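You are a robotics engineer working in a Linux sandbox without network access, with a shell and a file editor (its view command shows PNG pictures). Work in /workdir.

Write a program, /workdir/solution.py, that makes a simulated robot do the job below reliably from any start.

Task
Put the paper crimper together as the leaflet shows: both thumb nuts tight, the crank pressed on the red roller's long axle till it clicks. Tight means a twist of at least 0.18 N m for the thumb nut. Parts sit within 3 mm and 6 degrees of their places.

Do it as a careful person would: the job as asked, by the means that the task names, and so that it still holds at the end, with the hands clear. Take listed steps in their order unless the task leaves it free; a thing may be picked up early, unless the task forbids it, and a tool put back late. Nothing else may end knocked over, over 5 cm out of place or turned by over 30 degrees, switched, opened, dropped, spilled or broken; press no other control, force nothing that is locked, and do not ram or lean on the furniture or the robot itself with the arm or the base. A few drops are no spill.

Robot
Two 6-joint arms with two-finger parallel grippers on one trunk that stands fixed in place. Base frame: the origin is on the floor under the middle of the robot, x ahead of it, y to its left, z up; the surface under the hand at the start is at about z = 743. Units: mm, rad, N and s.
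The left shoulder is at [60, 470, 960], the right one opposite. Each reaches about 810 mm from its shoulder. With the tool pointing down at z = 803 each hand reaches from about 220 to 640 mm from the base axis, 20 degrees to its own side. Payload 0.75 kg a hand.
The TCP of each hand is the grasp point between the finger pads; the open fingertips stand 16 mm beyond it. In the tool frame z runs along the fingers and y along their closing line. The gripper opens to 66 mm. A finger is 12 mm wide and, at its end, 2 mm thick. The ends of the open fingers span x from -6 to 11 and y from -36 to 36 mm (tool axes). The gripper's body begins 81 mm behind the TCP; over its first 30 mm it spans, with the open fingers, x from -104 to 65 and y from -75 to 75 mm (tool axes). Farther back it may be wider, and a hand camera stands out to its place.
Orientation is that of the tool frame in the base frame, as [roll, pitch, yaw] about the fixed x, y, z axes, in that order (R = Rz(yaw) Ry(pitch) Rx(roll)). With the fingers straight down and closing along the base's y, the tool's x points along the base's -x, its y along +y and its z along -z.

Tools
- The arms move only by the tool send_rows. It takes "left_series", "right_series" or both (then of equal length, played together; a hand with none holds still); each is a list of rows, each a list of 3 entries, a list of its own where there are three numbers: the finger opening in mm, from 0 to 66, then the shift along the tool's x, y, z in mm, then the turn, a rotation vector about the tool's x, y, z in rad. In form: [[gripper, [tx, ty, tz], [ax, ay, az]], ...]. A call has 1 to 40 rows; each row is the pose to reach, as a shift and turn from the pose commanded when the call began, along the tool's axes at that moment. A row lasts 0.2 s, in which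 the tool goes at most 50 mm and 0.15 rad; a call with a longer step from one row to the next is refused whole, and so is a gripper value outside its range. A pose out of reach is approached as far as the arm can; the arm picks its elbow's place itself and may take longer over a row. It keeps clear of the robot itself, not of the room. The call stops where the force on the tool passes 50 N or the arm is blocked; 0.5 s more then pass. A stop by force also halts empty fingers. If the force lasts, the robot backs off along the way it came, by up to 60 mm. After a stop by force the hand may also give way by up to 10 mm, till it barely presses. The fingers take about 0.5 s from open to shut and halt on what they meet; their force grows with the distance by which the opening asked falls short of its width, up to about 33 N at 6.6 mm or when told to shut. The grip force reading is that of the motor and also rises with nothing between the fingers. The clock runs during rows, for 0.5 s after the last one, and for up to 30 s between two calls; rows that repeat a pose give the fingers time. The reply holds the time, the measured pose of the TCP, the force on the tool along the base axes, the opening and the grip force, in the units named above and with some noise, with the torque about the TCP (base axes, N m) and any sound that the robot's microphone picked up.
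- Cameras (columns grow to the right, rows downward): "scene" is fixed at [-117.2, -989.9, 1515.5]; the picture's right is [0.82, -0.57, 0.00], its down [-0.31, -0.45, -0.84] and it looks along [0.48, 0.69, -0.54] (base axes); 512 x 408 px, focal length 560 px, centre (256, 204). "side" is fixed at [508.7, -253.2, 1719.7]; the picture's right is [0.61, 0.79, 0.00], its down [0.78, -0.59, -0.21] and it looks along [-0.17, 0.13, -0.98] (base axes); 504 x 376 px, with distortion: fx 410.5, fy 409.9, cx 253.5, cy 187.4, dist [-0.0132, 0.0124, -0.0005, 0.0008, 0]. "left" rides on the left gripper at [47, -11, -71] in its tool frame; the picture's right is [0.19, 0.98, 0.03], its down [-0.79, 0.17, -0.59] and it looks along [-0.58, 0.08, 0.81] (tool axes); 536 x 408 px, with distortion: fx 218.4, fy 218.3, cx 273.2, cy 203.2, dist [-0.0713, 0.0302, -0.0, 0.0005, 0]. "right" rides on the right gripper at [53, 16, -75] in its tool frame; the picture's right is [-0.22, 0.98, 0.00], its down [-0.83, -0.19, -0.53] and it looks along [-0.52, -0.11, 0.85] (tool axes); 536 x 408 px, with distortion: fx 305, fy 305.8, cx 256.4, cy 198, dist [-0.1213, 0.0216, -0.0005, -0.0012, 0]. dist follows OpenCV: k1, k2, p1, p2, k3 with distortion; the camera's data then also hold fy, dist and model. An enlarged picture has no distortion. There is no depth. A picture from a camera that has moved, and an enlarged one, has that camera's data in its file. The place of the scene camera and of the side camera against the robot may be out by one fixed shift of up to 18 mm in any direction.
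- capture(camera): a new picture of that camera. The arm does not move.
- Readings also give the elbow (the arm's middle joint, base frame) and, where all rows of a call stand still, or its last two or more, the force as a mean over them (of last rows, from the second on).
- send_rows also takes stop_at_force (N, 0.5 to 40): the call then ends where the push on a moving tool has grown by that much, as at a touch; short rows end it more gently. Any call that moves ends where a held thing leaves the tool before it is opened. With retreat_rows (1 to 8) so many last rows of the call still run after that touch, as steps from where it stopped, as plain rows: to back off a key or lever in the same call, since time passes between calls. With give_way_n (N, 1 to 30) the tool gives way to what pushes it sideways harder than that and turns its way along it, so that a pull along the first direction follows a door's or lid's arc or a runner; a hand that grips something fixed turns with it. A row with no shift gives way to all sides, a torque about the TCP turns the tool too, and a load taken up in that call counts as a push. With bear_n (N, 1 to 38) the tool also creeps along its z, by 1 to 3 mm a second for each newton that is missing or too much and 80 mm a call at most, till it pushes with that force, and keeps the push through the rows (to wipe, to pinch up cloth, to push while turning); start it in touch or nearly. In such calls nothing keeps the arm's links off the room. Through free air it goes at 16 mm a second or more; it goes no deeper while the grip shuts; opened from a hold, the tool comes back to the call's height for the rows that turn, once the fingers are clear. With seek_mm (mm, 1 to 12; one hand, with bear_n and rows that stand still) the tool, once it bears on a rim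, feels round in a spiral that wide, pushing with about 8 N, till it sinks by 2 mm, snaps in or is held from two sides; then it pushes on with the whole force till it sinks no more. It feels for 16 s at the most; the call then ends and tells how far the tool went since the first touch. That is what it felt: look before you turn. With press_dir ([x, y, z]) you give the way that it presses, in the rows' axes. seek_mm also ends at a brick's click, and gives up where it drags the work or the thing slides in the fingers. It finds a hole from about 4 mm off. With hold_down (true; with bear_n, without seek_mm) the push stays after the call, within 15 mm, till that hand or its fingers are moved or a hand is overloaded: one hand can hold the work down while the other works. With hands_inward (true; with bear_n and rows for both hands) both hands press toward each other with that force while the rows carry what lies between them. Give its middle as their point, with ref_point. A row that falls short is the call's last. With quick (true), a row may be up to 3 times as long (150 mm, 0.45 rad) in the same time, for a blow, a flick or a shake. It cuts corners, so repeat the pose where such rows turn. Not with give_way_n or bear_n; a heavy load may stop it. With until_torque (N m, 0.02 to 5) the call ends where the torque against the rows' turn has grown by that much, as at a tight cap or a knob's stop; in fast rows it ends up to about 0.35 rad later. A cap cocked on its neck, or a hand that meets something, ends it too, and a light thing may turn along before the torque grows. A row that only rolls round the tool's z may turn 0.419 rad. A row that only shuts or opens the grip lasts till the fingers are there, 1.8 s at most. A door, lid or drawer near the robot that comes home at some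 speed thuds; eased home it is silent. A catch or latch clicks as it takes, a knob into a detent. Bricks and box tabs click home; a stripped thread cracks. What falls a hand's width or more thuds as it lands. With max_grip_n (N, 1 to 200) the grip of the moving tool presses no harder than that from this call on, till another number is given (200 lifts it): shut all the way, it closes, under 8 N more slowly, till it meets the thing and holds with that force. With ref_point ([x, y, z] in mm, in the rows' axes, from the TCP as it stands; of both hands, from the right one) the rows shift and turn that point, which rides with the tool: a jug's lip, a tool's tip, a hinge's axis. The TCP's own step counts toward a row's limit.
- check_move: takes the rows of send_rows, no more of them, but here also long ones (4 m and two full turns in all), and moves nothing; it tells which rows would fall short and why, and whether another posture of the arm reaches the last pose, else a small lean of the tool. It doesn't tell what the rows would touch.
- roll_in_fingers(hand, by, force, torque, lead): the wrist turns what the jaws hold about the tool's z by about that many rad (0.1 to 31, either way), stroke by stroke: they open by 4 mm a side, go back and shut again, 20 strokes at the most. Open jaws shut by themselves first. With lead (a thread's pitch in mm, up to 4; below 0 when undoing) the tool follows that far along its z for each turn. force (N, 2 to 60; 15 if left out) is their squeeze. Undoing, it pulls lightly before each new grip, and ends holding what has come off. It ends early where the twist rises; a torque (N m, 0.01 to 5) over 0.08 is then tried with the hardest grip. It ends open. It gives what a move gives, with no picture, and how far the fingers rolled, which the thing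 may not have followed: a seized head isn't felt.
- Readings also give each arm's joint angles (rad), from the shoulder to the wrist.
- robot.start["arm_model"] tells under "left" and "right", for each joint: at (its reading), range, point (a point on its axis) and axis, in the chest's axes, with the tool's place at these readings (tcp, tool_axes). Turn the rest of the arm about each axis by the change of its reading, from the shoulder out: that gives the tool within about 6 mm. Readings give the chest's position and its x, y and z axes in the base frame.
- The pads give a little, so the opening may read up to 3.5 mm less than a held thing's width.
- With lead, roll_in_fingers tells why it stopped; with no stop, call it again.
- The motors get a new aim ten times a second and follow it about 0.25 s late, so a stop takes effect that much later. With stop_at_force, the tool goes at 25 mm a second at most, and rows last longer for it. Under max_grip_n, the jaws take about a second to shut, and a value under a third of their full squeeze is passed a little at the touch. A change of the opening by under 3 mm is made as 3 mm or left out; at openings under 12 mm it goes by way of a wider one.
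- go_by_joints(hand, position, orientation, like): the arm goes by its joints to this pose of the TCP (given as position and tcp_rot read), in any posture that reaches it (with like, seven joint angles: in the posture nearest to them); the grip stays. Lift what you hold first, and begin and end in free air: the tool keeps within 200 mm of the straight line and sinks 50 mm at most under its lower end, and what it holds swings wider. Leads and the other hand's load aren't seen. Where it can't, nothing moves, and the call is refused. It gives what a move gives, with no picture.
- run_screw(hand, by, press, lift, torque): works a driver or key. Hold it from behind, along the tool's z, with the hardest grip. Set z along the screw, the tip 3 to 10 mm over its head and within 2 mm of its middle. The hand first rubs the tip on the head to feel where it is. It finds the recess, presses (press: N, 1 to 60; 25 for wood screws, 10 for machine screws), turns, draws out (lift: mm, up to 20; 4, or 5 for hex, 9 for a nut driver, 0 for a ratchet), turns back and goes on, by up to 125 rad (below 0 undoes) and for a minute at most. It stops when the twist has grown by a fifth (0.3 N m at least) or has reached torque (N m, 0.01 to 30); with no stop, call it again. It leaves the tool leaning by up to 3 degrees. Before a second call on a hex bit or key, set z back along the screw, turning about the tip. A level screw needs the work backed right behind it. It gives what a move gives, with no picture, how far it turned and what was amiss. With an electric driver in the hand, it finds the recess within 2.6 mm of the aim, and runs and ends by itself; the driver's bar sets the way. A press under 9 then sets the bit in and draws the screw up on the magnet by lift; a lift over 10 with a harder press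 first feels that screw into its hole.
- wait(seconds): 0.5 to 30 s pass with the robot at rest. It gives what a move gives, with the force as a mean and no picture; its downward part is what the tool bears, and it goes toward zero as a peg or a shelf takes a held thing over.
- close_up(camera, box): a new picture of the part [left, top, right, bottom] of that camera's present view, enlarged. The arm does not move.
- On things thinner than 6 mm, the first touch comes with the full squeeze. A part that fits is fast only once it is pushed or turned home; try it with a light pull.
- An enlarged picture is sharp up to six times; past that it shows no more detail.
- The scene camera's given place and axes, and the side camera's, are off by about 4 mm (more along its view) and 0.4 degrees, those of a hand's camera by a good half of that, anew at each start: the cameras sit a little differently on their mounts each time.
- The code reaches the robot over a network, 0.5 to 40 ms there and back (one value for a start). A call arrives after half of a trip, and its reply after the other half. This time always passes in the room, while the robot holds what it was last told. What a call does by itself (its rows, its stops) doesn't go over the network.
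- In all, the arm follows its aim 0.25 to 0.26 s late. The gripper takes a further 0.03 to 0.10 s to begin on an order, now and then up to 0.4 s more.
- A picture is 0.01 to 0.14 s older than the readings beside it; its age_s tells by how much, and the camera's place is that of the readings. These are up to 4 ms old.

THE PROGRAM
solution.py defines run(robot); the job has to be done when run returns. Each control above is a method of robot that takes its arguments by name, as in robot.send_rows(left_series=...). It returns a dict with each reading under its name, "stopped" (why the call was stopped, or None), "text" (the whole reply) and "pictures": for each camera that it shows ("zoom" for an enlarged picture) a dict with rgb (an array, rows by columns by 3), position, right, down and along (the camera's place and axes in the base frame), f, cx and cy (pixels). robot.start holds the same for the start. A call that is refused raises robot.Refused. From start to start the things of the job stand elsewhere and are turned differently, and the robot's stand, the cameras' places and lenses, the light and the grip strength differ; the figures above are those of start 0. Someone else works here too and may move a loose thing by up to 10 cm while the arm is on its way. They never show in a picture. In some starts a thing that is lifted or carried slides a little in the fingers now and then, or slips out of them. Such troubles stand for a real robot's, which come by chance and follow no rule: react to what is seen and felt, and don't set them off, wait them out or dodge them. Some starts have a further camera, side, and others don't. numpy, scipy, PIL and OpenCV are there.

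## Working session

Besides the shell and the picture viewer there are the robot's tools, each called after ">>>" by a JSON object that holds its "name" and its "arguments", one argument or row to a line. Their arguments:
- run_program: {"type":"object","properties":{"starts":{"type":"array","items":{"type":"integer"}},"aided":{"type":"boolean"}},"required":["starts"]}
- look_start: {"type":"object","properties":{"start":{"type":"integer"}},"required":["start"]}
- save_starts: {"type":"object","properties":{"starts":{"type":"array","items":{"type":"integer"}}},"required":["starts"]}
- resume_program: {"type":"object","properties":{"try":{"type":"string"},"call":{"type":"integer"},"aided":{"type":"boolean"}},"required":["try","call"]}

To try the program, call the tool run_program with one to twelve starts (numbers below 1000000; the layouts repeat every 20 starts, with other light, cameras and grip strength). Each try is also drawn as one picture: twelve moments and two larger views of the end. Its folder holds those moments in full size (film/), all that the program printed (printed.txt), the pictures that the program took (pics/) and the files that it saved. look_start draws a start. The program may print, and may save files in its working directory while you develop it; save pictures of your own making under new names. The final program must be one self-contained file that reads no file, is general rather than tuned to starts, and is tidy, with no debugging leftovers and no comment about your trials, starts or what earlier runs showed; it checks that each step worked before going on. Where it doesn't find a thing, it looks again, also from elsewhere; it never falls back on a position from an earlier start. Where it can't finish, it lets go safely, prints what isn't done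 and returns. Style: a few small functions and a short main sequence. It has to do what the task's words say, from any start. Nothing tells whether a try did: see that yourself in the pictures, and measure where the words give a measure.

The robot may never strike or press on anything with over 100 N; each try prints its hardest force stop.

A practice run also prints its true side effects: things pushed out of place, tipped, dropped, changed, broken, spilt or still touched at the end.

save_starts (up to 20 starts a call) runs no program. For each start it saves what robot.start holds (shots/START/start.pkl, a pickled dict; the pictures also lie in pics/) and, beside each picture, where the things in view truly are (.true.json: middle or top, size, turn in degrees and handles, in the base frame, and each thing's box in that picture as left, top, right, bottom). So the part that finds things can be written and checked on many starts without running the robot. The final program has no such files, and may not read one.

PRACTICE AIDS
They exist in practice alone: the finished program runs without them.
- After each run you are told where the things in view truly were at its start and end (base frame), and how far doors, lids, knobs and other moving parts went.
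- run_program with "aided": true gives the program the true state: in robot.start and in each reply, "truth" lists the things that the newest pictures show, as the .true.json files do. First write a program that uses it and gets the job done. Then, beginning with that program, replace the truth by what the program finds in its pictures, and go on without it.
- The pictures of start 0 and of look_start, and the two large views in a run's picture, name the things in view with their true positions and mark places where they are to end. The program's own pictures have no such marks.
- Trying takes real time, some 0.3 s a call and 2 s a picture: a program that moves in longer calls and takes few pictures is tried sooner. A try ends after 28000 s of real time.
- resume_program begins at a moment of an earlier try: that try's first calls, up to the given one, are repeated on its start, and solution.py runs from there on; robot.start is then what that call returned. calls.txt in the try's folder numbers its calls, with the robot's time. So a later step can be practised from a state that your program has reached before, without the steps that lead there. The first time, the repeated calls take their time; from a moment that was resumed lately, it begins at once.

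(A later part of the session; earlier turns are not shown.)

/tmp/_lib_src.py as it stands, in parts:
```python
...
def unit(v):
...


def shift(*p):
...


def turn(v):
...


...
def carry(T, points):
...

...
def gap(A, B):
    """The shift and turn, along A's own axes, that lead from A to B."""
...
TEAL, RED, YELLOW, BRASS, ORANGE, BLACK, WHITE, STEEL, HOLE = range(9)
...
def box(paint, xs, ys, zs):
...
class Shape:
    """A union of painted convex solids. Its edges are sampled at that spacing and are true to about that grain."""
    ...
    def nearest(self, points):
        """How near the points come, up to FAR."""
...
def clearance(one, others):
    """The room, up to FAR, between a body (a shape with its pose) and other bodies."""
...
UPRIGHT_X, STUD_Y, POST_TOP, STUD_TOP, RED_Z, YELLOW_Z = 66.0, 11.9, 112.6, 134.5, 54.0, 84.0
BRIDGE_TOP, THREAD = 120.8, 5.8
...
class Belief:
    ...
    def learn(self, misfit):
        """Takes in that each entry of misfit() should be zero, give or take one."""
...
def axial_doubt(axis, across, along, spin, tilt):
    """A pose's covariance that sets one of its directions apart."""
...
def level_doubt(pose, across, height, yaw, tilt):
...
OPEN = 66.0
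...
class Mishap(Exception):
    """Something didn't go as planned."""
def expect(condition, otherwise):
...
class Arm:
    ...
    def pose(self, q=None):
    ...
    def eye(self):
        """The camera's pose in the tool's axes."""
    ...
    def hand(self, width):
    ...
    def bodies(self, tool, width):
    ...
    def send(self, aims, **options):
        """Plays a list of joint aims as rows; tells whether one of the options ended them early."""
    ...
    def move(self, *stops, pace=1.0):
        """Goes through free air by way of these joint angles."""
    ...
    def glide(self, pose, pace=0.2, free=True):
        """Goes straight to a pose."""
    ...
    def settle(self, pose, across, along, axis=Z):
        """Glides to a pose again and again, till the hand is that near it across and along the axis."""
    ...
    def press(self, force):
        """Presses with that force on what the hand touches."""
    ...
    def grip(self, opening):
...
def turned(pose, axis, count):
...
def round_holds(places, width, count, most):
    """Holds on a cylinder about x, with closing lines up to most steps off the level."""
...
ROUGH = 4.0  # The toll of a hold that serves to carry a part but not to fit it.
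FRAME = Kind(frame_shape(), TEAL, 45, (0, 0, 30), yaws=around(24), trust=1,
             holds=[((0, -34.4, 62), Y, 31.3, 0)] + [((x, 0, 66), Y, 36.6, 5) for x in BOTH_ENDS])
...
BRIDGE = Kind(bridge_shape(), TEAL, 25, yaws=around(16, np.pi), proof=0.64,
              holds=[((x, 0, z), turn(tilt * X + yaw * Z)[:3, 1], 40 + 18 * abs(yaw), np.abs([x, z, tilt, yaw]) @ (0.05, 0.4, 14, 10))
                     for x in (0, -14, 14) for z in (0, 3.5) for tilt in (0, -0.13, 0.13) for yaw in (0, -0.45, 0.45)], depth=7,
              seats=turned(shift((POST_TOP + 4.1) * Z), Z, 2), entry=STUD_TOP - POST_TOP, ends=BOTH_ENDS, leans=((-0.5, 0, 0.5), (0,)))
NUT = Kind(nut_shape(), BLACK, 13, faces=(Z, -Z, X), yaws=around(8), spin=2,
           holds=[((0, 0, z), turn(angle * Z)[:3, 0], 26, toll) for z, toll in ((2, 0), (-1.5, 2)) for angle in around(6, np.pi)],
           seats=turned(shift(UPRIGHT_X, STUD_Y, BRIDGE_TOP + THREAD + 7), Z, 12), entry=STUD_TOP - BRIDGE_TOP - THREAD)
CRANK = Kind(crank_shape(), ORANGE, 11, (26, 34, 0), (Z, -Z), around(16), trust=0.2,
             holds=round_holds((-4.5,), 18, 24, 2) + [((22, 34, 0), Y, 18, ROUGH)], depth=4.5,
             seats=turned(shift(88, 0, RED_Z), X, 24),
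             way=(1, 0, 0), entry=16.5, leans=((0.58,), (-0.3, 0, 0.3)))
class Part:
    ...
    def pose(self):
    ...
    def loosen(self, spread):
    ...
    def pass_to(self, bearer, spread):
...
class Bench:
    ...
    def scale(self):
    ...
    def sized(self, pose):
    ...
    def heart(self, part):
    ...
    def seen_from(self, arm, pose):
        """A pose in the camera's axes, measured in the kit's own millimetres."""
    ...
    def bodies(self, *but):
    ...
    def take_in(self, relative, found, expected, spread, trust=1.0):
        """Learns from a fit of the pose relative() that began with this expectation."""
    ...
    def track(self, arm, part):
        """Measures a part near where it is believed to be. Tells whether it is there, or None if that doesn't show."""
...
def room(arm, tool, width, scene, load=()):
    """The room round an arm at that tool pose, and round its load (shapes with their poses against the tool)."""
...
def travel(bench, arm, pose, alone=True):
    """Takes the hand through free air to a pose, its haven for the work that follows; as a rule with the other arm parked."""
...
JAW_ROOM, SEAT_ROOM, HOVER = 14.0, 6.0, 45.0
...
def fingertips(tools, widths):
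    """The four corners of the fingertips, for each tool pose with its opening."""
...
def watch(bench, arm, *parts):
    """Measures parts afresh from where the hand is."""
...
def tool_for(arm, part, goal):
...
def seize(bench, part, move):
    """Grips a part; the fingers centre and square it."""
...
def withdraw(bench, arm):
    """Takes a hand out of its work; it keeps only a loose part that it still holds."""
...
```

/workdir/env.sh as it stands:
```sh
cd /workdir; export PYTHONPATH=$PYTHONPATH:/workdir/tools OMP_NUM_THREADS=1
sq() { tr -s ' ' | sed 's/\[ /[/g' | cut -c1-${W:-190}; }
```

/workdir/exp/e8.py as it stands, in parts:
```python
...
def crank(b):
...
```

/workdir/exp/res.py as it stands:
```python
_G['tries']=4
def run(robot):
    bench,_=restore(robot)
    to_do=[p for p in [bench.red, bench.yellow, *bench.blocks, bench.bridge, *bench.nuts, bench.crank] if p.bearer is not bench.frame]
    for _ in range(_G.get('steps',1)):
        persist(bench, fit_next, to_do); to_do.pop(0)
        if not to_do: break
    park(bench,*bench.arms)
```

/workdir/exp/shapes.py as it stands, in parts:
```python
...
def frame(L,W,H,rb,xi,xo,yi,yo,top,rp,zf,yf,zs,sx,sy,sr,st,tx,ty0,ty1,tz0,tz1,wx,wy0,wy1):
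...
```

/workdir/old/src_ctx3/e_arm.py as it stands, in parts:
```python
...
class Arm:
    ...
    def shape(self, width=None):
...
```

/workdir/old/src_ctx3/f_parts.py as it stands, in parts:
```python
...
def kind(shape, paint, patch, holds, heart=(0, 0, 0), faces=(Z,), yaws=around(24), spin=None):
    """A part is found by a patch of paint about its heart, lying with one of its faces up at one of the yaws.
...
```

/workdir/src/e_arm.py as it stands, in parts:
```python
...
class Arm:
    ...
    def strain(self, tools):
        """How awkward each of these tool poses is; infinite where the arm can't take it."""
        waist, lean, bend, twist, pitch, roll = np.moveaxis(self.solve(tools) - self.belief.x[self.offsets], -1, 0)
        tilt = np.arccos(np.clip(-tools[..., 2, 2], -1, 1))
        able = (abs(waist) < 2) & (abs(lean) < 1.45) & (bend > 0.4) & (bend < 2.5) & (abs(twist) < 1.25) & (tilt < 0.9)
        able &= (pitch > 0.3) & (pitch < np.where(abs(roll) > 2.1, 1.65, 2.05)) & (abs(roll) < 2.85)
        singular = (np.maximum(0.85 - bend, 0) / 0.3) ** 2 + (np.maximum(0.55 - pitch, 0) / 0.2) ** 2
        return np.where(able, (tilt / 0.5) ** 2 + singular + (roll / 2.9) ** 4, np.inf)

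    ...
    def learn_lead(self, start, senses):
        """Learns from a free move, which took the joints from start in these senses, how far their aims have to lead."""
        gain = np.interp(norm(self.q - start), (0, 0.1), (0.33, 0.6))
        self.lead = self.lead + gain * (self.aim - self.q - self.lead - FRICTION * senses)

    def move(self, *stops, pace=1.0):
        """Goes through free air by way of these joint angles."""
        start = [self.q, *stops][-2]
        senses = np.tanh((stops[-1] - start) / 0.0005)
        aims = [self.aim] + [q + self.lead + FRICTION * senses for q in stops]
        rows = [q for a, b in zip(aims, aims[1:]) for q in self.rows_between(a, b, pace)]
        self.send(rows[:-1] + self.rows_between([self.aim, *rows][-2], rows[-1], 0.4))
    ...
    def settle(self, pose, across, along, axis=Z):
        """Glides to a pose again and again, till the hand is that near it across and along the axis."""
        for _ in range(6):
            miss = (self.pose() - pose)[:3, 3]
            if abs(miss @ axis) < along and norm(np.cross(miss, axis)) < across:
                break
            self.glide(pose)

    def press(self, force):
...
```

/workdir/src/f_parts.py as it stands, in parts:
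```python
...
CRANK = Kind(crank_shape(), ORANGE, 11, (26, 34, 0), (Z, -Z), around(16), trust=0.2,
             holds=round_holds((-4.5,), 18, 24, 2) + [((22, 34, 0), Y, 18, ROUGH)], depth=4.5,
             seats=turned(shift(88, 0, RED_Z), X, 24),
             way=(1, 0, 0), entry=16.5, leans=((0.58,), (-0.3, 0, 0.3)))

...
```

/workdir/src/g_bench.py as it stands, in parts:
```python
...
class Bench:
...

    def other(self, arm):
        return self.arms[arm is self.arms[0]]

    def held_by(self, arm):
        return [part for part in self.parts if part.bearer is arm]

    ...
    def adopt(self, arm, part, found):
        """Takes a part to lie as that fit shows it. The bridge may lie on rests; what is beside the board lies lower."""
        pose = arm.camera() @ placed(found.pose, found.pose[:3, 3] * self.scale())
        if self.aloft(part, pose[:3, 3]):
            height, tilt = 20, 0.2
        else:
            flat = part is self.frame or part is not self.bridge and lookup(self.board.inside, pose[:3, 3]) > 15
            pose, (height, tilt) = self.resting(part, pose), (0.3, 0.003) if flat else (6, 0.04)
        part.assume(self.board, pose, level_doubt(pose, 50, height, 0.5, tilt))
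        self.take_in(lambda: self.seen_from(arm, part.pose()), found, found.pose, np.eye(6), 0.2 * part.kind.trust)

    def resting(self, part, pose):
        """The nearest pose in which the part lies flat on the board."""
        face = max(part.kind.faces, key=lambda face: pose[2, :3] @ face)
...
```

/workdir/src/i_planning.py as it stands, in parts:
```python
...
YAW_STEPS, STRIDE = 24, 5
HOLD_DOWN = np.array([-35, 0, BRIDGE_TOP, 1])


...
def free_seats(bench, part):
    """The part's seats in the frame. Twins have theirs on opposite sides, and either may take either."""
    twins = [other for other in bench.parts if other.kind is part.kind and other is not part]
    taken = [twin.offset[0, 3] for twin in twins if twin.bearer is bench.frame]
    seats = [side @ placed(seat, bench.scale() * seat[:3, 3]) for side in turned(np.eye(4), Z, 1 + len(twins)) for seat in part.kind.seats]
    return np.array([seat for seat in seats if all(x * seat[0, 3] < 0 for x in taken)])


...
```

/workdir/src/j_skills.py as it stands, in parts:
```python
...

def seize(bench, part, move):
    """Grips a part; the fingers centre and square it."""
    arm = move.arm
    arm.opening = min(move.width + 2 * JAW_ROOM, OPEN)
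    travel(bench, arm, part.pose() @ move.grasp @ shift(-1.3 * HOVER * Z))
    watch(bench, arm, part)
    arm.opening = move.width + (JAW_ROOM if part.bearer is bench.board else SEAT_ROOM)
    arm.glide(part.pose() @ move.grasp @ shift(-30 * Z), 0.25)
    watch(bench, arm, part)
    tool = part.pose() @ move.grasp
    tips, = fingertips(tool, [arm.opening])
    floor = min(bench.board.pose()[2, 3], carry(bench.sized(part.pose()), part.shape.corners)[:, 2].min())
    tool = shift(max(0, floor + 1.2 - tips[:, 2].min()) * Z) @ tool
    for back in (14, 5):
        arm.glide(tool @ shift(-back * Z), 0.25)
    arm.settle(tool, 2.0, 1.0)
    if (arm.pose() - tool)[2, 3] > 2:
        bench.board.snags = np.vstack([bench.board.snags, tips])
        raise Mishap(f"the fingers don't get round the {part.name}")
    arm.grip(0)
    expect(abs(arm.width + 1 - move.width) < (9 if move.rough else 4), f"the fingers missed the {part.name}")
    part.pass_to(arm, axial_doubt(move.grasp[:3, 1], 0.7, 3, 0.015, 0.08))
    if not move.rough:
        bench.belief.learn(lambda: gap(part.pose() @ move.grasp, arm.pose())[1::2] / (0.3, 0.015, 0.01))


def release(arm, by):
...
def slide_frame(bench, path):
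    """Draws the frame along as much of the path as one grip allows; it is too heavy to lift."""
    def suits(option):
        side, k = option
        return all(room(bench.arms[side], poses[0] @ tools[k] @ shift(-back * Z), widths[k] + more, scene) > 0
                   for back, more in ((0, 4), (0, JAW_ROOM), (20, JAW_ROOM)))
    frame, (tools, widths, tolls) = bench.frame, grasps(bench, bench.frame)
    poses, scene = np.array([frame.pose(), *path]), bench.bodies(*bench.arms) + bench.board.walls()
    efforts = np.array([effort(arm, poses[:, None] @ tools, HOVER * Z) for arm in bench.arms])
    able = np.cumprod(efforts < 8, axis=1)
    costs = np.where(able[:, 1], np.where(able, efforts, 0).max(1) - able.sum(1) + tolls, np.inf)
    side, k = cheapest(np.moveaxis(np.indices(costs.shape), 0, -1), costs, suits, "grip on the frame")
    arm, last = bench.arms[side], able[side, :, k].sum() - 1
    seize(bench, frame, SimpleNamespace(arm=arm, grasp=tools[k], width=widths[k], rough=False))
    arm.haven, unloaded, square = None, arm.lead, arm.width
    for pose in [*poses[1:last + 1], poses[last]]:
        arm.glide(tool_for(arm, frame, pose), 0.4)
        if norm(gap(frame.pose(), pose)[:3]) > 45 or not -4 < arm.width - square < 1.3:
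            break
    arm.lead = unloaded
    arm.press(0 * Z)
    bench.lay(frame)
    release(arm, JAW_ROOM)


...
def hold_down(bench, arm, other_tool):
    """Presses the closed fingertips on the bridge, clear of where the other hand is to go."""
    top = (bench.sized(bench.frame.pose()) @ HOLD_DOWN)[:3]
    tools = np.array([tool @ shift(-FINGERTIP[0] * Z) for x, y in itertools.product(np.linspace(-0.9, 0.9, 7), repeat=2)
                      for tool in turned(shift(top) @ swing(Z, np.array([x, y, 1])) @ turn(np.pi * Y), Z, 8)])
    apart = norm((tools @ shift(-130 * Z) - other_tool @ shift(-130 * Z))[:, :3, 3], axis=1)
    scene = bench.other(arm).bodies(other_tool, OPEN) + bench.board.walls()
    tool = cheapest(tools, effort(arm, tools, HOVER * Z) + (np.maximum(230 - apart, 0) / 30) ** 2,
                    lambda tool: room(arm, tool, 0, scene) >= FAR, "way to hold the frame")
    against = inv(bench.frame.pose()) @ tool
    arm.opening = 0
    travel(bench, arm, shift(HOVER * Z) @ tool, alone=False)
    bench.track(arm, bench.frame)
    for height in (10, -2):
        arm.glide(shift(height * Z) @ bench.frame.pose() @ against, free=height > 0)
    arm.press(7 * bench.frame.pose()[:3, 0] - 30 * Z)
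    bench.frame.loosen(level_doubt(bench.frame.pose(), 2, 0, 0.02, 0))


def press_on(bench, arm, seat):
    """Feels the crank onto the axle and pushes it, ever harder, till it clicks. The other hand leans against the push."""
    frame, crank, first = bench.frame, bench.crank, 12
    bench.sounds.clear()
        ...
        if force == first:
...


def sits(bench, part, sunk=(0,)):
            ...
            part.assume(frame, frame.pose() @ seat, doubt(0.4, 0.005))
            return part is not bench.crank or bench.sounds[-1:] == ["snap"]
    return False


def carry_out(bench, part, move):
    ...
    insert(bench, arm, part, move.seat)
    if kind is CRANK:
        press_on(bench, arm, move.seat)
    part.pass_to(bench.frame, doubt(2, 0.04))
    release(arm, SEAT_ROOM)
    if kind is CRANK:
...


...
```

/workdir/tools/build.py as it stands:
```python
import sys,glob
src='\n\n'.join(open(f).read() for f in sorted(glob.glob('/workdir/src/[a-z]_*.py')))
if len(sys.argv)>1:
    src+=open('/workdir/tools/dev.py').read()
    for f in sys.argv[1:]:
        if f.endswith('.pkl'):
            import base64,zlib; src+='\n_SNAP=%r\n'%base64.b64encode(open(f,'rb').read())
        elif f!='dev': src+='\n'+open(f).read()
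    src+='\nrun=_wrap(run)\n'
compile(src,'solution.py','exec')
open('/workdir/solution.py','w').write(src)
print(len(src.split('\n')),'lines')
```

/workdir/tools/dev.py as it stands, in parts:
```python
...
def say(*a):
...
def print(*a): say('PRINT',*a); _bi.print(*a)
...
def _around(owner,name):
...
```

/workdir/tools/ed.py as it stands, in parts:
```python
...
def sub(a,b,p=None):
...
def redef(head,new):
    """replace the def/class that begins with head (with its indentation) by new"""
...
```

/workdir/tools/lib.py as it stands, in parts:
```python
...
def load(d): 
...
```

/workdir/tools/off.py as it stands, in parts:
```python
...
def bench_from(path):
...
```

View /workdir/view/a.png

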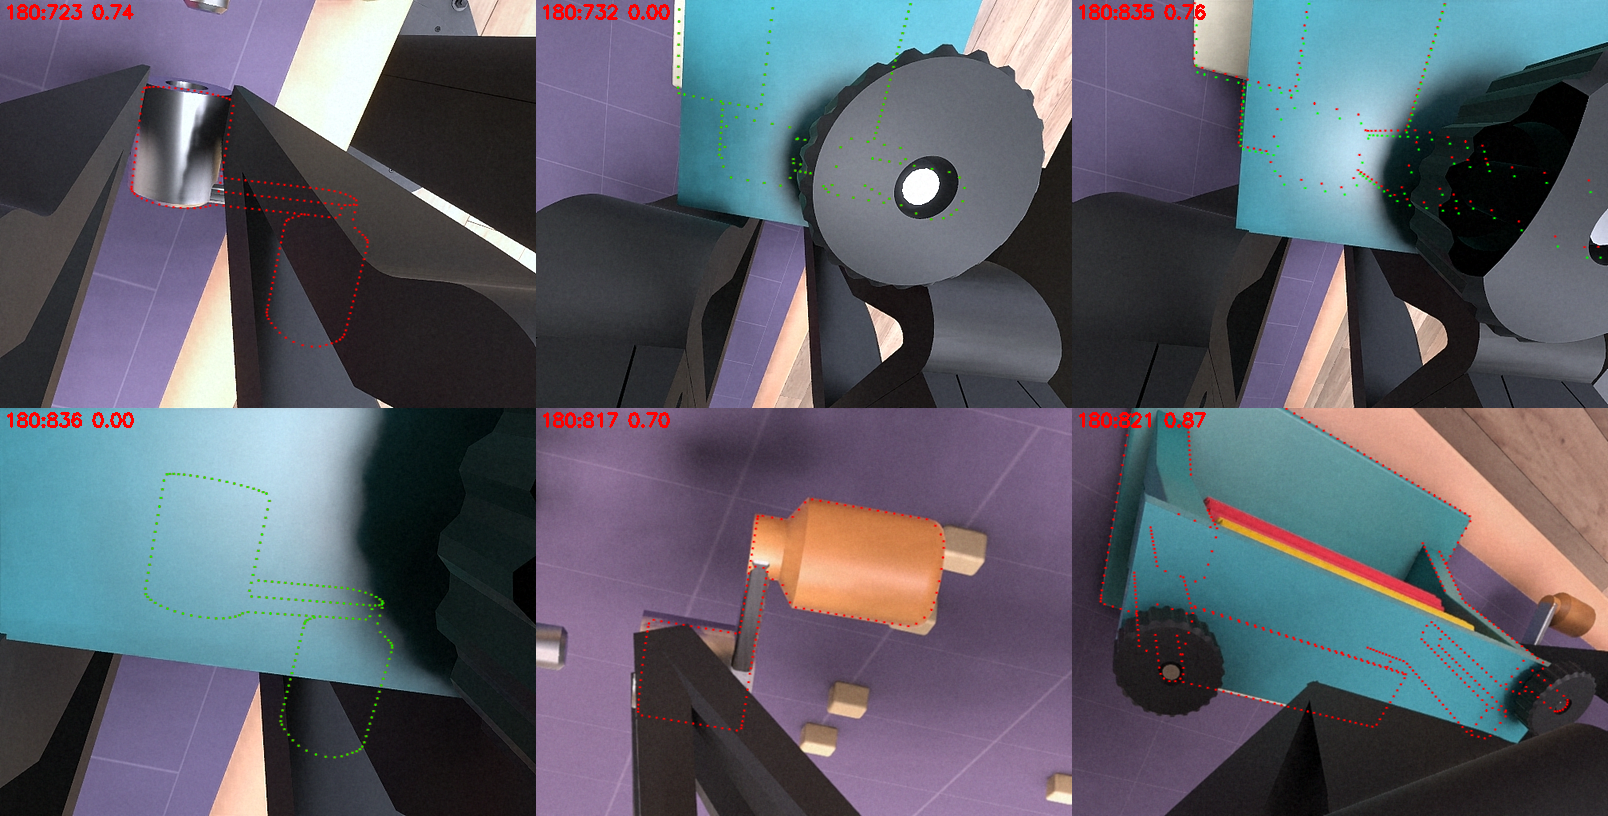

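```bash
. /workdir/env.sh; cd /workdir; cat > exp/t39.py <<'E'
import sys; sys.path+=['/workdir/tools']
from off import *
for s in (180,185,182,196):
    b=bench_from(f'/workdir/runs/029_start{s}/snap_at_crank.pkl')
    F=b.frame.pose(); scene=b.bodies(b.crank,*b.arms); seat=F@shift(b.scale()*np.array([88,0,RED_Z]))
    print(s,round(b.scale(),3))
    for arm in b.arms:
        print(' ',arm.name,arm.mount[:3,3].round())
        for flip in (0,1):
            for lean in (20,25,30,40):
                row=[]
                for side in (-45,-30,-15,0,15,30,45):
                    T=seat@turn(np.radians(side)*X)@shift(-4.5*b.scale()*X)@turn((np.pi+np.radians(lean))*Y)@turn(flip*np.pi*Z)@shift(-2.5,0,4.5-16)
                    sh=arm.hand(17); cam=Shape([(BLACK,carry(arm.mount,box(BLACK,(-12,12),(-12,12),(-24,-1))[1]))],2)
                    row.append(f'{room(arm,T,17,scene):5.1f}/{clearance((cam,T),scene):4.0f}')
                print('   cam on','bore' if (inv(seat)@T)[0,0]<0 else 'knob',lean,' '.join(row))
E
python exp/t39.py; grep -n "FAR" src/a_*.py src/b_*.py | head -3
```

```text
180 0.962
  left [ 48.  -9. -70.]
   cam on bore 20   4.4/  16   4.6/  11   4.4/  11   4.2/  13   4.4/  19   4.6/  20   4.4/  20
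   cam on bore 25   4.4/  17   4.4/  12   4.1/  12   3.9/  15   4.1/  20   4.4/  20   4.4/  20
   cam on bore 30   4.3/  20   4.3/  13   3.6/  13   4.3/  16   3.6/  20   4.3/  20   4.3/  20
   cam on bore 40   3.6/  20   3.5/  20   4.2/  16   4.2/  19   4.2/  20   3.5/  20   3.6/  20
   cam on knob 20  -0.5/  20  -1.3/  20  -0.5/  20  -0.5/  20  -1.3/  20  -0.5/  20  -0.5/  20
   cam on knob 25   3.7/  20   3.5/  20   3.9/  20   4.5/  20   3.9/  20   3.5/  20   3.8/  20
   cam on knob 30   4.9/  20   4.9/  20   4.8/  20   4.6/  20   4.8/  20   4.9/  20   5.0/  20
   cam on knob 40   4.7/  20   4.7/  20   4.3/  20   4.9/  20   4.3/  20   4.7/  20   4.7/  20
  right [ 50.  14. -71.]
   cam on bore 20   4.4/  20   4.6/  20   4.4/  14   4.2/  13   4.4/  14   4.6/  20   4.4/  20
   cam on bore 25   4.4/  20   4.4/  20   4.1/  15   3.9/  13   4.1/  16   4.4/  20   4.4/  20
   cam on bore 30   4.3/  20   4.3/  20   3.6/  15   4.3/  14   3.6/  18   4.3/  20   4.3/  20
   cam on bore 40   3.6/  20   3.5/  20   4.2/  19   4.2/  18   4.2/  20   3.5/  20   3.6/  20
   cam on knob 20  -0.5/  20  -1.3/  20  -0.5/  20  -0.5/  20  -1.3/  20  -0.5/  20  -0.5/  20
   cam on knob 25   3.7/  20   3.5/  20   3.9/  20   4.5/  20   3.9/  20   3.5/  20   3.8/  20
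   cam on knob 30   4.9/  20   4.9/  20   4.8/  20   4.6/  20   4.8/  20   4.9/  20   5.0/  20
   cam on knob 40   4.7/  20   4.7/  20   4.3/  20   4.9/  20   4.3/  20   4.7/  20   4.7/  20
185 0.943
  left [ 53. -15. -70.]
   cam on bore 20   4.3/  20   4.5/  16   4.2/  16   4.0/  19   4.2/  20   4.5/  20   4.3/  20
   cam on bore 25   4.3/  20   4.3/  17   3.9/  17   3.7/  20   3.9/  20   4.3/  20   4.3/  20
   cam on bore 30   4.1/  20   4.0/  18   3.4/  18   4.2/  20   3.4/  20   4.0/  20   4.1/  20
   cam on bore 40   3.4/  20   3.3/  20   4.1/  20   4.1/  20   4.1/  20   3.3/  20   3.4/  20
   cam on knob 20  -0.6/  20  -1.4/  20  -0.6/  20  -0.7/  20  -1.4/  20  -0.6/  20  -0.6/  20
   cam on knob 25   3.5/  20   3.3/  20   3.7/  20   4.2/  20   3.7/  20   3.3/  20   3.6/  20
   cam on knob 30   5.0/  20   4.9/  20   4.6/  20   4.4/  20   4.6/  20   5.0/  20   5.0/  20
   cam on knob 40   4.5/  20   4.5/  20   4.1/  20   4.9/  20   4.1/  20   4.5/  20   4.5/  20
  right [ 58.  10. -75.]
   cam on bore 20   4.3/  20   4.5/  20   4.2/  20   4.0/  20   4.2/  20   4.5/  20   4.3/  20
   cam on bore 25   4.3/  20   4.3/  20   3.9/  20   3.7/  20   3.9/  20   4.3/  20   4.3/  20
   cam on bore 30   4.1/  20   4.0/  20   3.4/  20   4.2/  20   3.4/  20   4.0/  20   4.1/  20
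   cam on bore 40   3.4/  20   3.3/  20   4.1/  20   4.1/  20   4.1/  20   3.3/  20   3.4/  20
   cam on knob 20  -0.6/  20  -1.4/  20  -0.6/  20  -0.7/  20  -1.4/  20  -0.6/  20  -0.6/  20
   cam on knob 25   3.5/  20   3.3/  20   3.7/  20   4.2/  20   3.7/  20   3.3/  20   3.6/  20
   cam on knob 30   5.0/  20   4.9/  20   4.6/  20   4.4/  20   4.6/  20   5.0/  20   5.0/  20
   cam on knob 40   4.5/  20   4.5/  20   4.1/  20   4.9/  20   4.1/  20   4.5/  20   4.5/  20
182 0.977
  left [ 48. -10. -75.]
   cam on bore 20   4.4/  17   4.7/  13   4.6/  13   4.3/  16   4.6/  20   4.7/  20   4.4/  20
   cam on bore 25   4.6/  20   4.6/  13   4.2/  14   4.0/  18   4.2/  20   4.6/  20   4.6/  20
   cam on bore 30   4.4/  20   4.4/  14   3.8/  16   4.4/  19   3.8/  20   4.4/  20   4.4/  20
   cam on bore 40   3.7/  20   3.6/  20   4.3/  20   4.3/  20   4.3/  20   3.6/  20   3.7/  20
   cam on knob 20  -0.4/  20  -1.1/  20  -0.4/  20  -0.4/  20  -1.2/  20  -0.4/  20  -0.4/  20
   cam on knob 25   3.8/  20   3.7/  20   4.0/  20   4.6/  20   4.0/  20   3.7/  20   4.0/  20
   cam on knob 30   4.9/  20   4.8/  20   4.9/  20   4.7/  20   4.9/  20   4.9/  20   4.8/  20
   cam on knob 40   4.8/  20   4.8/  20   4.5/  20   4.8/  20   4.5/  20   4.8/  20   4.8/  20
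  right [ 52.   8. -72.]
   cam on bore 20   4.4/  20   4.7/  18   4.6/  12   4.3/  11   4.6/  13   4.7/  19   4.4/  20
   cam on bore 25   4.6/  20   4.6/  18   4.2/  12   4.0/  11   4.2/  14   4.6/  20   4.6/  20
   cam on bore 30   4.4/  20   4.4/  18   3.8/  13   4.4/  13   3.8/  16   4.4/  20   4.4/  20
   cam on bore 40   3.7/  20   3.6/  20   4.3/  16   4.3/  16   4.3/  20   3.6/  20   3.7/  20
   cam on knob 20  -0.4/  20  -1.1/  20  -0.4/  20  -0.4/  20  -1.2/  20  -0.4/  20  -0.4/  20
   cam on knob 25   3.8/  20   3.7/  20   4.0/  20   4.6/  20   4.0/  20   3.7/  20   4.0/  20
   cam on knob 30   4.9/  20   4.8/  20   4.9/  20   4.7/  20   4.9/  20   4.9/  20   4.8/  20
   cam on knob 40   4.8/  20   4.8/  20   4.5/  20   4.8/  20   4.5/  20   4.8/  20   4.8/  20
196 0.926
  left [ 48.  -7. -71.]
   cam on bore 20   4.1/  20   4.3/  15   4.0/  14   3.8/  17   4.0/  20   4.3/  20   4.1/  20
   cam on bore 25   4.2/  20   4.1/  15   3.7/  15   3.6/  17   3.7/  20   4.1/  20   4.2/  20
   cam on bore 30   3.9/  20   3.9/  16   3.3/  16   4.0/  19   3.3/  20   3.9/  20   3.9/  20
   cam on bore 40   3.3/  20   3.1/  20   3.9/  20   3.9/  20   3.9/  20   3.1/  20   3.3/  20
   cam on knob 20  -0.7/  20  -1.5/  20  -0.7/  20  -1.3/  20  -1.5/  20  -0.7/  20  -0.7/  20
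   cam on knob 25   3.3/  20   3.2/  20   3.5/  20   4.1/  20   3.5/  20   3.2/  20   3.3/  20
   cam on knob 30   4.8/  20   4.8/  20   4.5/  20   4.2/  20   4.5/  20   4.8/  20   4.8/  20
   cam on knob 40   4.3/  20   4.3/  20   4.0/  20   4.8/  20   4.0/  20   4.3/  20   4.3/  20
  right [ 49.  11. -70.]
   cam on bore 20   4.1/  20   4.3/  20   4.0/  15   3.8/  14   4.0/  17   4.3/  20   4.1/  20
   cam on bore 25   4.2/  20   4.1/  20   3.7/  15   3.6/  15   3.7/  18   4.1/  20   4.2/  20
   cam on bore 30   3.9/  20   3.9/  20   3.3/  16   4.0/  16   3.3/  19   3.9/  20   3.9/  20
   cam on bore 40   3.3/  20   3.1/  20   3.9/  20   3.9/  20   3.9/  20   3.1/  20   3.3/  20
   cam on knob 20  -0.7/  20  -1.5/  20  -0.7/  20  -1.3/  20  -1.5/  20  -0.7/  20  -0.7/  20
   cam on knob 25   3.3/  20   3.2/  20   3.5/  20   4.1/  20   3.5/  20   3.2/  20   3.3/  20
   cam on knob 30   4.8/  20   4.8/  20   4.5/  20   4.2/  20   4.5/  20   4.8/  20   4.8/  20
   cam on knob 40   4.3/  20   4.3/  20   4.0/  20   4.8/  20   4.0/  20   4.3/  20   4.3/  20
src/b_shapes.py:4:FAR = 20.0
src/b_shapes.py:64:        """How near the points come, up to FAR."""
src/b_shapes.py:65:        near = ((points > self.corners.min(0) - FAR) & (points < self.corners.max(0) + FAR)).all(1)
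```

```bash
. /workdir/env.sh; cd /workdir; cat > exp/t40.py <<'E'
import sys,re; sys.path+=['/workdir/tools']
from off import *
for s,calls in ((180,(729,735,832,838,854,955)),(185,(814,)),(182,(691,)),(184,(1009,)),(188,(784,)),(189,(724,)),(196,(951,965))):
    b=bench_from(f'/workdir/runs/029_start{s}/snap_at_crank.pkl')
    D=pickle.load(open(f'/workdir/runs/029_start{s}/log.pkl','rb'))
    for c in calls:
        m=next(e['move'] for e in D['log'][c-1:] if 'move' in e)
        arm=b.arms[m['arm']=='right']; F=m['parts']['frame'][0]
        cam=m['tool']@arm.eye(); pts=np.vstack([carry(inv(cam)@b.sized(m['parts'][n][0]),sh.dots) for n,sh in (('first nut',NUT.shape),('second nut',NUT.shape),('bridge',BRIDGE.shape))])
        out=[]
        for h,f in ((12,-1),(16,0),(21,0),(21,4),(16,8)):
            out.append(Shape([box(BLACK,(-h,h),(-h,h),(-24,f))],4).nearest(pts))
        k=norm(pts,axis=1).argmin()
        print(s,c,m['arm'],'crank',((inv(F)@m['parts']['crank'][0])[:3,3]-b.scale()*np.array([88,0,RED_Z])).round(1),'nearest',pts[k].round(),np.round(out,1))
E
python exp/t40.py
```

```text
180 729 left crank [-0.5 -1.9  3.6] nearest [ 6. -6. 20.] [19.6 18.6 18.6 14.6 10.6]
180 735 left crank [-0.6 -1.8  3.8] nearest [ 5. -7. 20.] [19.7 18.7 18.7 14.7 10.7]
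180 832 left crank [ 0.6 -1.1  0.2] nearest [11. -0. 15.] [13.2 12.2 12.2  8.2  4.2]
180 838 left crank [ 0.6 -1.   0.4] nearest [11. -0. 15.] [13.4 12.4 12.4  8.4  4.4]
180 854 left crank [-0.9 -2.   0.5] nearest [12. -1. 15.] [14. 13. 13.  9.  5.]
180 955 left crank [-10.8  -7.8   1. ] nearest [17. -6. 30.] [20.  20.  19.2 16.6 14.8]
185 814 left crank [-3.3 -3.2  0.8] nearest [18.  3. 20.] [19.3 18.3 18.3 14.3 10.3]
182 691 left crank [ 0.2 -0.1 -0. ] nearest [ 4. -6. 28.] [20.  19.8 19.3 15.5 13.3]
184 1009 left crank [-1.6 -0.2 -1.1] nearest [16. -7. 30.] [20.  19.3 17.6 15.3 14. ]
188 784 left crank [-1.1  0.3 -2. ] nearest [13.  1. 20.] [13.8 11.5 10.7  7.   5.4]
189 724 left crank [-1.2  0.1 -0.3] nearest [ 5. -6. 29.] [20.  20.  20.  17.2 15.3]
196 951 right crank [-0.3  0.2 -0.7] nearest [-7. -1. 11.] [11.8 10.8 10.8  6.8  2.8]
196 965 right crank [-0.9  0.5 -0.3] nearest [-6. -1. 12.] [12.3 11.3 11.3  7.3  3.3]
```

```bash
. /workdir/env.sh; cd /workdir; cat > exp/t40.py <<'E'
import sys,re; sys.path+=['/workdir/tools']
from off import *
for s,calls in ((180,(729,735,832,838,854)),(182,(691,)),(184,(1009,)),(187,(662,)),(188,(784,)),(189,(724,)),(196,(951,965))):
    b=bench_from(f'/workdir/runs/029_start{s}/snap_at_crank.pkl')
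    D=pickle.load(open(f'/workdir/runs/029_start{s}/log.pkl','rb'))
    for c in calls:
        m=next(e['move'] for e in D['log'][c-1:] if 'move' in e)
        arm=b.arms[m['arm']=='right']; F=m['parts']['frame'][0]; G=inv(b.sized(F))@m['tool']; C=inv(m['parts']['crank'][0])@m['tool']
        out=[]
        for n,sh in (('frame',FRAME.shape),('first nut',NUT.shape),('second nut',NUT.shape),('bridge',BRIDGE.shape)):
            out.append(clearance((arm.hand(17),m['tool']),[(sh,b.sized(m['parts'][n][0]))]))
        print(s,c,m['arm'],'tip',carry(G,np.array([[-2,0,16],[8,0,16]])).round(1).tolist(),'z',G[:3,2].round(2),'y',G[:3,1].round(2),np.round(out,1),'tip in crank',carry(C,np.array([3,0,16])).round(1),'cam',carry(G,arm.eye()[:3,3]).round(), 'axis',(inv(F)@m['parts']['crank'][0])[1:3,0].round(2))
E
python exp/t40.py; python tools/show.py 29:180:714,817 29:188:769 29:189:709 29:196:936 29:182:675 c3 raw
```

```text
180 729 left tip [[83.7, -2.3, 56.5], [73.8, -1.8, 59.7]] z [-0.32 -0.03 -0.99] y [ 0.04  1.04 -0.05] [ 1.5  2.8 20.   0.6] tip in crank [-8.4  0.1  0.3] cam [ 63.  -6. 157.] axis [ 0.02 -0.  ]
180 735 left tip [[83.6, -2.2, 56.7], [73.7, -1.6, 60.0]] z [-0.32 -0.04 -0.99] y [ 0.05  1.04 -0.05] [ 1.4  2.9 20.   0.4] tip in crank [-8.4  0.1  0.3] cam [ 63.  -5. 157.] axis [ 0.02 -0.  ]
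180 832 left tip [[86.5, -0.6, 48.6], [76.5, -0.6, 51.5]] z [-0.29  0.06 -1.  ] y [0.02 1.04 0.06] [ 4.2  4.1 20.   2.9] tip in crank [-7.1  1.3 -3.4] cam [ 63. -15. 147.] axis [-0.    0.05]
180 838 left tip [[86.5, -0.5, 48.8], [76.5, -0.5, 51.7]] z [-0.3   0.06 -0.99] y [0.02 1.04 0.06] [ 4.2  4.1 20.   3. ] tip in crank [-7.1  1.3 -3.4] cam [ 64. -15. 147.] axis [-0.01  0.05]
180 854 left tip [[84.9, -1.6, 49.0], [75.0, -1.5, 52.0]] z [-0.3   0.05 -0.99] y [0.02 1.04 0.05] [ 2.9  3.2 20.   1.9] tip in crank [-7.1  1.3 -3.4] cam [ 63. -15. 148.] axis [-0.01  0.04]
182 691 left tip [[83.4, 1.0, 50.1], [73.8, 0.1, 53.7]] z [-0.37  0.26 -0.92] y [0.01 0.99 0.27] [ 1.8  5.8 20.   4.3] tip in crank [-9.3 -0.5 -2.1] cam [ 72. -35. 146.] axis [ 0.   -0.01]
184 1009 left tip [[85.2, 1.2, 49.4], [75.3, 0.3, 52.7]] z [-0.34  0.33 -0.93] y [0.03 0.99 0.34] [ 3.  20.   5.2  4.3] tip in crank [-5.8  0.8 -1.8] cam [ 62. -48. 143.] axis [-0.02 -0.01]
187 662 left tip [[75.1, 0.1, 52.7], [84.4, 1.6, 47.7]] z [-0.52  0.25 -0.89] y [ 0.   -1.02 -0.29] [ 2.9 20.   6.6  5. ] tip in crank [-7.5  0.2 -3.4] cam [169.  -5. 108.] axis [-0.    0.01]
188 784 left tip [[84.4, 2.2, 46.4], [74.8, 1.5, 49.7]] z [-0.34  0.28 -0.92] y [0.02 0.98 0.29] [ 2.7  5.4 20.   4.4] tip in crank [-7.2  0.4 -4.1] cam [ 69. -41. 133.] axis [-0.01  0.  ]
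189 724 left tip [[84.5, 1.9, 47.3], [74.7, 1.1, 50.8]] z [-0.35  0.25 -0.95] y [0.   1.01 0.26] [ 2.7 20.   5.1  3.9] tip in crank [-7.   0.1 -4.6] cam [ 61. -35. 148.] axis [-0.01  0.01]
196 951 right tip [[84.5, -1.4, 46.2], [74.3, -0.5, 49.6]] z [-0.34 -0.26 -0.99] y [-0.    1.04 -0.28] [ 2.4  5.1 20.   2.6] tip in crank [-7.8  0.3 -4.9] cam [ 64.  35. 144.] axis [0.01 0.02]
196 965 right tip [[83.8, -1.1, 46.6], [73.6, -0.4, 50.0]] z [-0.35 -0.26 -0.99] y [-0.01  1.05 -0.27] [ 1.6  4.5 20.   2.4] tip in crank [-7.8  0.3 -4.9] cam [ 63.  35. 145.] axis [0.02 0.02]
```

View /workdir/view/a.png

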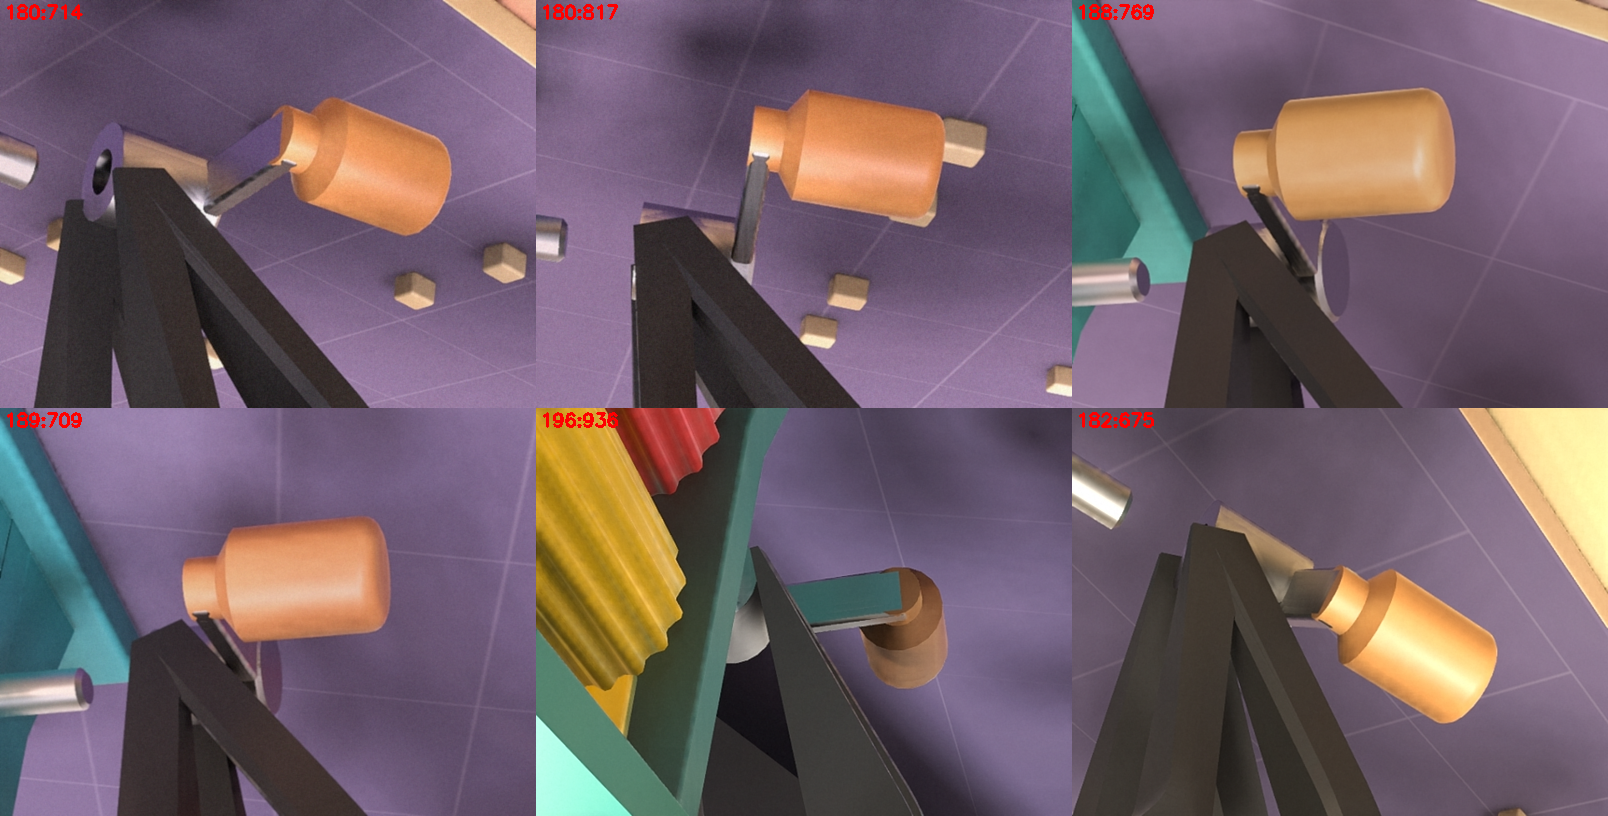

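```bash
. /workdir/env.sh; cd /workdir; cat tools/ed.py; cp -r src src_029; python - <<'E'
import sys; sys.path+=['/workdir/tools']
from ed import *
sub('''(abs(lean) < 1.45)''','''(abs(lean) < 1.4)''')
sub('''        singular = (np.maximum(0.85 - bend, 0) / 0.3) ** 2 + (np.maximum(0.55 - pitch, 0) / 0.2) ** 2
        return np.where(able, (tilt / 0.5) ** 2 + singular + (roll / 2.9) ** 4, np.inf)''',
'''        near_ends = np.maximum([(lean - 1.25) / 0.1, (0.85 - bend) / 0.3, (0.55 - pitch) / 0.2], 0)
        return np.where(able, (tilt / 0.5) ** 2 + (near_ends ** 2).sum(0) + (roll / 2.9) ** 4, np.inf)''')
sub('''        for _ in range(6):
            miss = (self.pose() - pose)[:3, 3]
            if abs(miss @ axis) < along and norm(np.cross(miss, axis)) < across:
                break
            self.glide(pose)
''','''        lead = self.lead
        for _ in range(6):
            miss = (self.pose() - pose)[:3, 3]
            if abs(miss @ axis) < along and norm(np.cross(miss, axis)) < across:
                return
            self.glide(pose)
        self.lead = lead
''')
redef('def seize(bench, part, move):','''def seize(bench, part, move):
    """Grips a part; the fingers centre and square it. On a loose one they come down as steeply as their plane allows."""
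    arm, loose, axes = move.arm, part.bearer is bench.board, (part.pose() @ move.grasp)[:3, :3].T
    up = unit(Z - axes[1, 2] * axes[1]) if loose else -axes[2]
    arm.opening = min(move.width + 2 * JAW_ROOM, OPEN)
    travel(bench, arm, part.pose() @ move.grasp @ shift(-1.3 * HOVER * Z))
    watch(bench, arm, part)
    arm.opening = move.width + (JAW_ROOM if loose else SEAT_ROOM)
    arm.glide(part.pose() @ move.grasp @ shift(-30 * Z), 0.25)
    watch(bench, arm, part)
    tool = part.pose() @ move.grasp
    tips, = fingertips(tool, [arm.opening])
    floor = min(bench.board.pose()[2, 3], carry(bench.sized(part.pose()), part.shape.corners)[:, 2].min())
    tool = shift(max(0, floor + 1.2 - tips[:, 2].min()) * Z) @ tool
    for back in (15, 5):
        arm.glide(shift(back * up) @ tool, 0.25)
    arm.settle(tool, 2.0, 1.0)
    if (arm.pose() - tool)[2, 3] > 3:
        bench.board.snags = np.vstack([bench.board.snags, tips])
        raise Mishap(f"the fingers don't get round the {part.name}")
    arm.grip(0)
    expect(abs(arm.width + 1 - move.width) < (9 if move.rough else 4), f"the fingers missed the {part.name}")
    part.pass_to(arm, axial_doubt(move.grasp[:3, 1], 0.7, 3, 0.015, 0.08))
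    if not move.rough:
        bench.belief.learn(lambda: gap(part.pose() @ move.grasp, arm.pose())[1::2] / (0.3, 0.015, 0.01))
''')
sub('''    arm.haven, unloaded, square = None, arm.lead, arm.width
    for pose in [*poses[1:last + 1], poses[last]]:
        arm.glide(tool_for(arm, frame, pose), 0.4)
        if norm(gap(frame.pose(), pose)[:3]) > 45 or not -4 < arm.width - square < 1.3:
            break
''','''    arm.haven, unloaded, square = None, arm.lead, arm.width
    for pose in [*poses[:last], *[poses[last]] * 3]:
        arm.glide(tool_for(arm, frame, shift(2.5 * Z) @ pose), 0.4)
        if norm(gap(frame.pose(), pose)[:3]) > 45 or not -4 < arm.width - square < 2.5:
            break
''')
sub('''    """Draws the frame along as much of the path as one grip allows; it is too heavy to lift."""''','''    """Draws the frame along as much of the path as one grip allows. It is too heavy to lift; the hand only eases it."""''')
sub('''        self.take_in(lambda: self.seen_from(arm, part.pose()), found, found.pose, np.eye(6), 0.2 * part.kind.trust)
''','''        self.take_in(lambda: self.seen_from(arm, part.pose()), found, found.pose, np.eye(6), 0.2 * part.kind.trust)
        for twin in self.twins(part):
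            twin.found &= twin.bearer is not self.board or norm(self.heart(twin) - self.heart(part)) > 28
''')
sub('''    def held_by(self, arm):''','''    def twins(self, part):
        return [other for other in self.parts if other.kind is part.kind and other is not part]

    def held_by(self, arm):''')
sub('''    twins = [other for other in bench.parts if other.kind is part.kind and other is not part]
''','''    twins = bench.twins(part)
''')
sub('''holds=round_holds((-4.5,), 18, 24, 2) + [((22, 34, 0), Y, 18, ROUGH)], depth=4.5,
             seats=turned(shift(88, 0, RED_Z), X, 24),
             way=(1, 0, 0), entry=16.5,''','''holds=round_holds((-4.5,), 18, 24, 2) + [((22, 34, 0), Y, 18, ROUGH), ((0, 0, 0), X, 20.3, 1.5 * ROUGH)], depth=4.5,
             seats=turned(shift(88, 0, RED_Z), X, 24), way=(1, 0, 0), entry=16.5,''')
redef('def press_on(bench, arm, seat):','''def brace(bench, arm, push):
    """Lets the hand that holds the frame down lean against a push on the axle; gives the axle's direction."""
    axle = bench.frame.pose()[:3, 0]
    arm.press(min(push - 5, 14) * axle - 30 * Z)
    bench.frame.loosen(level_doubt(bench.frame.pose(), push / 5, 0, push / 500, 0))
    return axle


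def press_on(bench, arm, seat):
    """Feels the crank onto the axle and presses it on."""
    bench.sounds.clear()
    axle = brace(bench, bench.other(arm), FIRST_PUSH)
    arm.send([arm.aim] * 2, bear_n=FIRST_PUSH, seek_mm=4, press_dir=(-axle @ arm.pose()[:3, :3]).tolist())
    bench.track(arm, bench.frame)
    if not bench.clicked():
        watch(bench, arm, bench.crank)
        off = gap(bench.frame.pose() @ seat, bench.crank.pose())
        expect(off[0] < 9 and norm(off[1:3]) < 6 and norm(off[4:]) < 0.22, "the crank has missed the axle")


def push_home(bench, arm):
    """Pushes on the crank's hub with the closed fingertips, ever harder, till it clicks."""
    frame, axle = bench.frame, brace(bench, bench.other(arm), FIRST_PUSH)
    arm.grip(0)
    bench.track(arm, frame)
    tips, = fingertips(arm.pose(), [0])
    tool = shift(carry(bench.sized(frame.pose()), HUB_END) - min(tips, key=axle.dot)) @ arm.pose()
    arm.haven = shift(25 * axle + 25 * Z) @ tool
    for pose in (arm.haven, shift(12 * axle) @ tool, shift(4 * axle) @ tool):
        arm.glide(pose)
    arm.glide(tool, free=False)
    for push in (12, 16, 20, 24, 28, 33, 38, 38):
        if not bench.clicked():
            arm.press(-push * brace(bench, bench.other(arm), push))
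    withdraw(bench, arm)
''')
sub('''    arm.press(7 * bench.frame.pose()[:3, 0] - 30 * Z)
    bench.frame.loosen(level_doubt(bench.frame.pose(), 2, 0, 0.02, 0))
''','''    brace(bench, arm, FIRST_PUSH)
''')
sub('''    if kind is CRANK:
        withdraw(bench, bench.other(arm))''','''    if kind is CRANK:
        if not bench.clicked():
            push_home(bench, arm)
        withdraw(bench, bench.other(arm))''')
sub('''part is not bench.crank or bench.sounds[-1:] == ["snap"]''','''part is not bench.crank or bench.clicked()''')
sub('''    def other(self, arm):''','''    def clicked(self):
        return self.sounds[-1:] == ["snap"]

    def other(self, arm):''')
sub('''HOLD_DOWN = np.array([-35, 0, BRIDGE_TOP, 1])
''','''HOLD_DOWN, HUB_END = np.array([-35, 0, BRIDGE_TOP, 1]), np.array([99, 0, RED_Z])
FIRST_PUSH = 12.0
''')
E
cat > exp/weak.py <<'E'
FIRST_PUSH=float(6)
@_around(globals(),'press_on')
def _(f,b,arm,seat):
    b.sounds.clear(); axle=b.frame.pose()[:3,0]
    for d in (10,7,4): arm.glide(tool_for(arm,b.crank,shift(d*axle)@b.frame.pose()@seat),0.1,free=False)
    say('ON',gap(b.frame.pose()@seat,b.crank.pose())*DEG)
E
python tools/build.py exp/res.py exp/weak.py runs/029_start180/snap_at_crank.pkl; tools/lg 29 180 | grep SNAP | tail -1;  tools/lg 29 190 | grep SNAP | tail -1
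```

```text
import glob
def sub(a,b,p=None):
    hits=[f for f in ([p] if p else glob.glob('/workdir/src/*.py')) if a in open(f).read()]
    assert len(hits)==1 and open(hits[0]).read().count(a)==1,(len(hits),a)
    s=open(hits[0]).read(); open(hits[0],'w').write(s.replace(a,b))
def redef(head,new):
    """replace the def/class that begins with head (with its indentation) by new"""
    hits=[f for f in glob.glob('/workdir/src/*.py') if '\n'+head in open(f).read()]; assert len(hits)==1,(head,hits)
    L=open(hits[0]).read().split('\n'); I=[k for k,l in enumerate(L) if l.startswith(head)]; assert len(I)==1,head
    i=I[0]; ind=len(head)-len(head.lstrip()); j=i+1
    while j<len(L) and (not L[j].strip() or len(L[j])-len(L[j].lstrip())>ind): j+=1
    if new:
        while not L[j-1].strip(): j-=1
    open(hits[0],'w').write('\n'.join(L[:i]+(new.strip('\n').split('\n') if new else [])+L[j:]))
1906 lines
[667] SNAP at_crank 667
[798] SNAP at_crank 798
```

```bash
. /workdir/env.sh; cd /workdir; sed -i 1d exp/weak.py; python tools/build.py exp/res.py exp/weak.py runs/029_start180/snap_at_crank.pkl
```

```text
1905 lines
```

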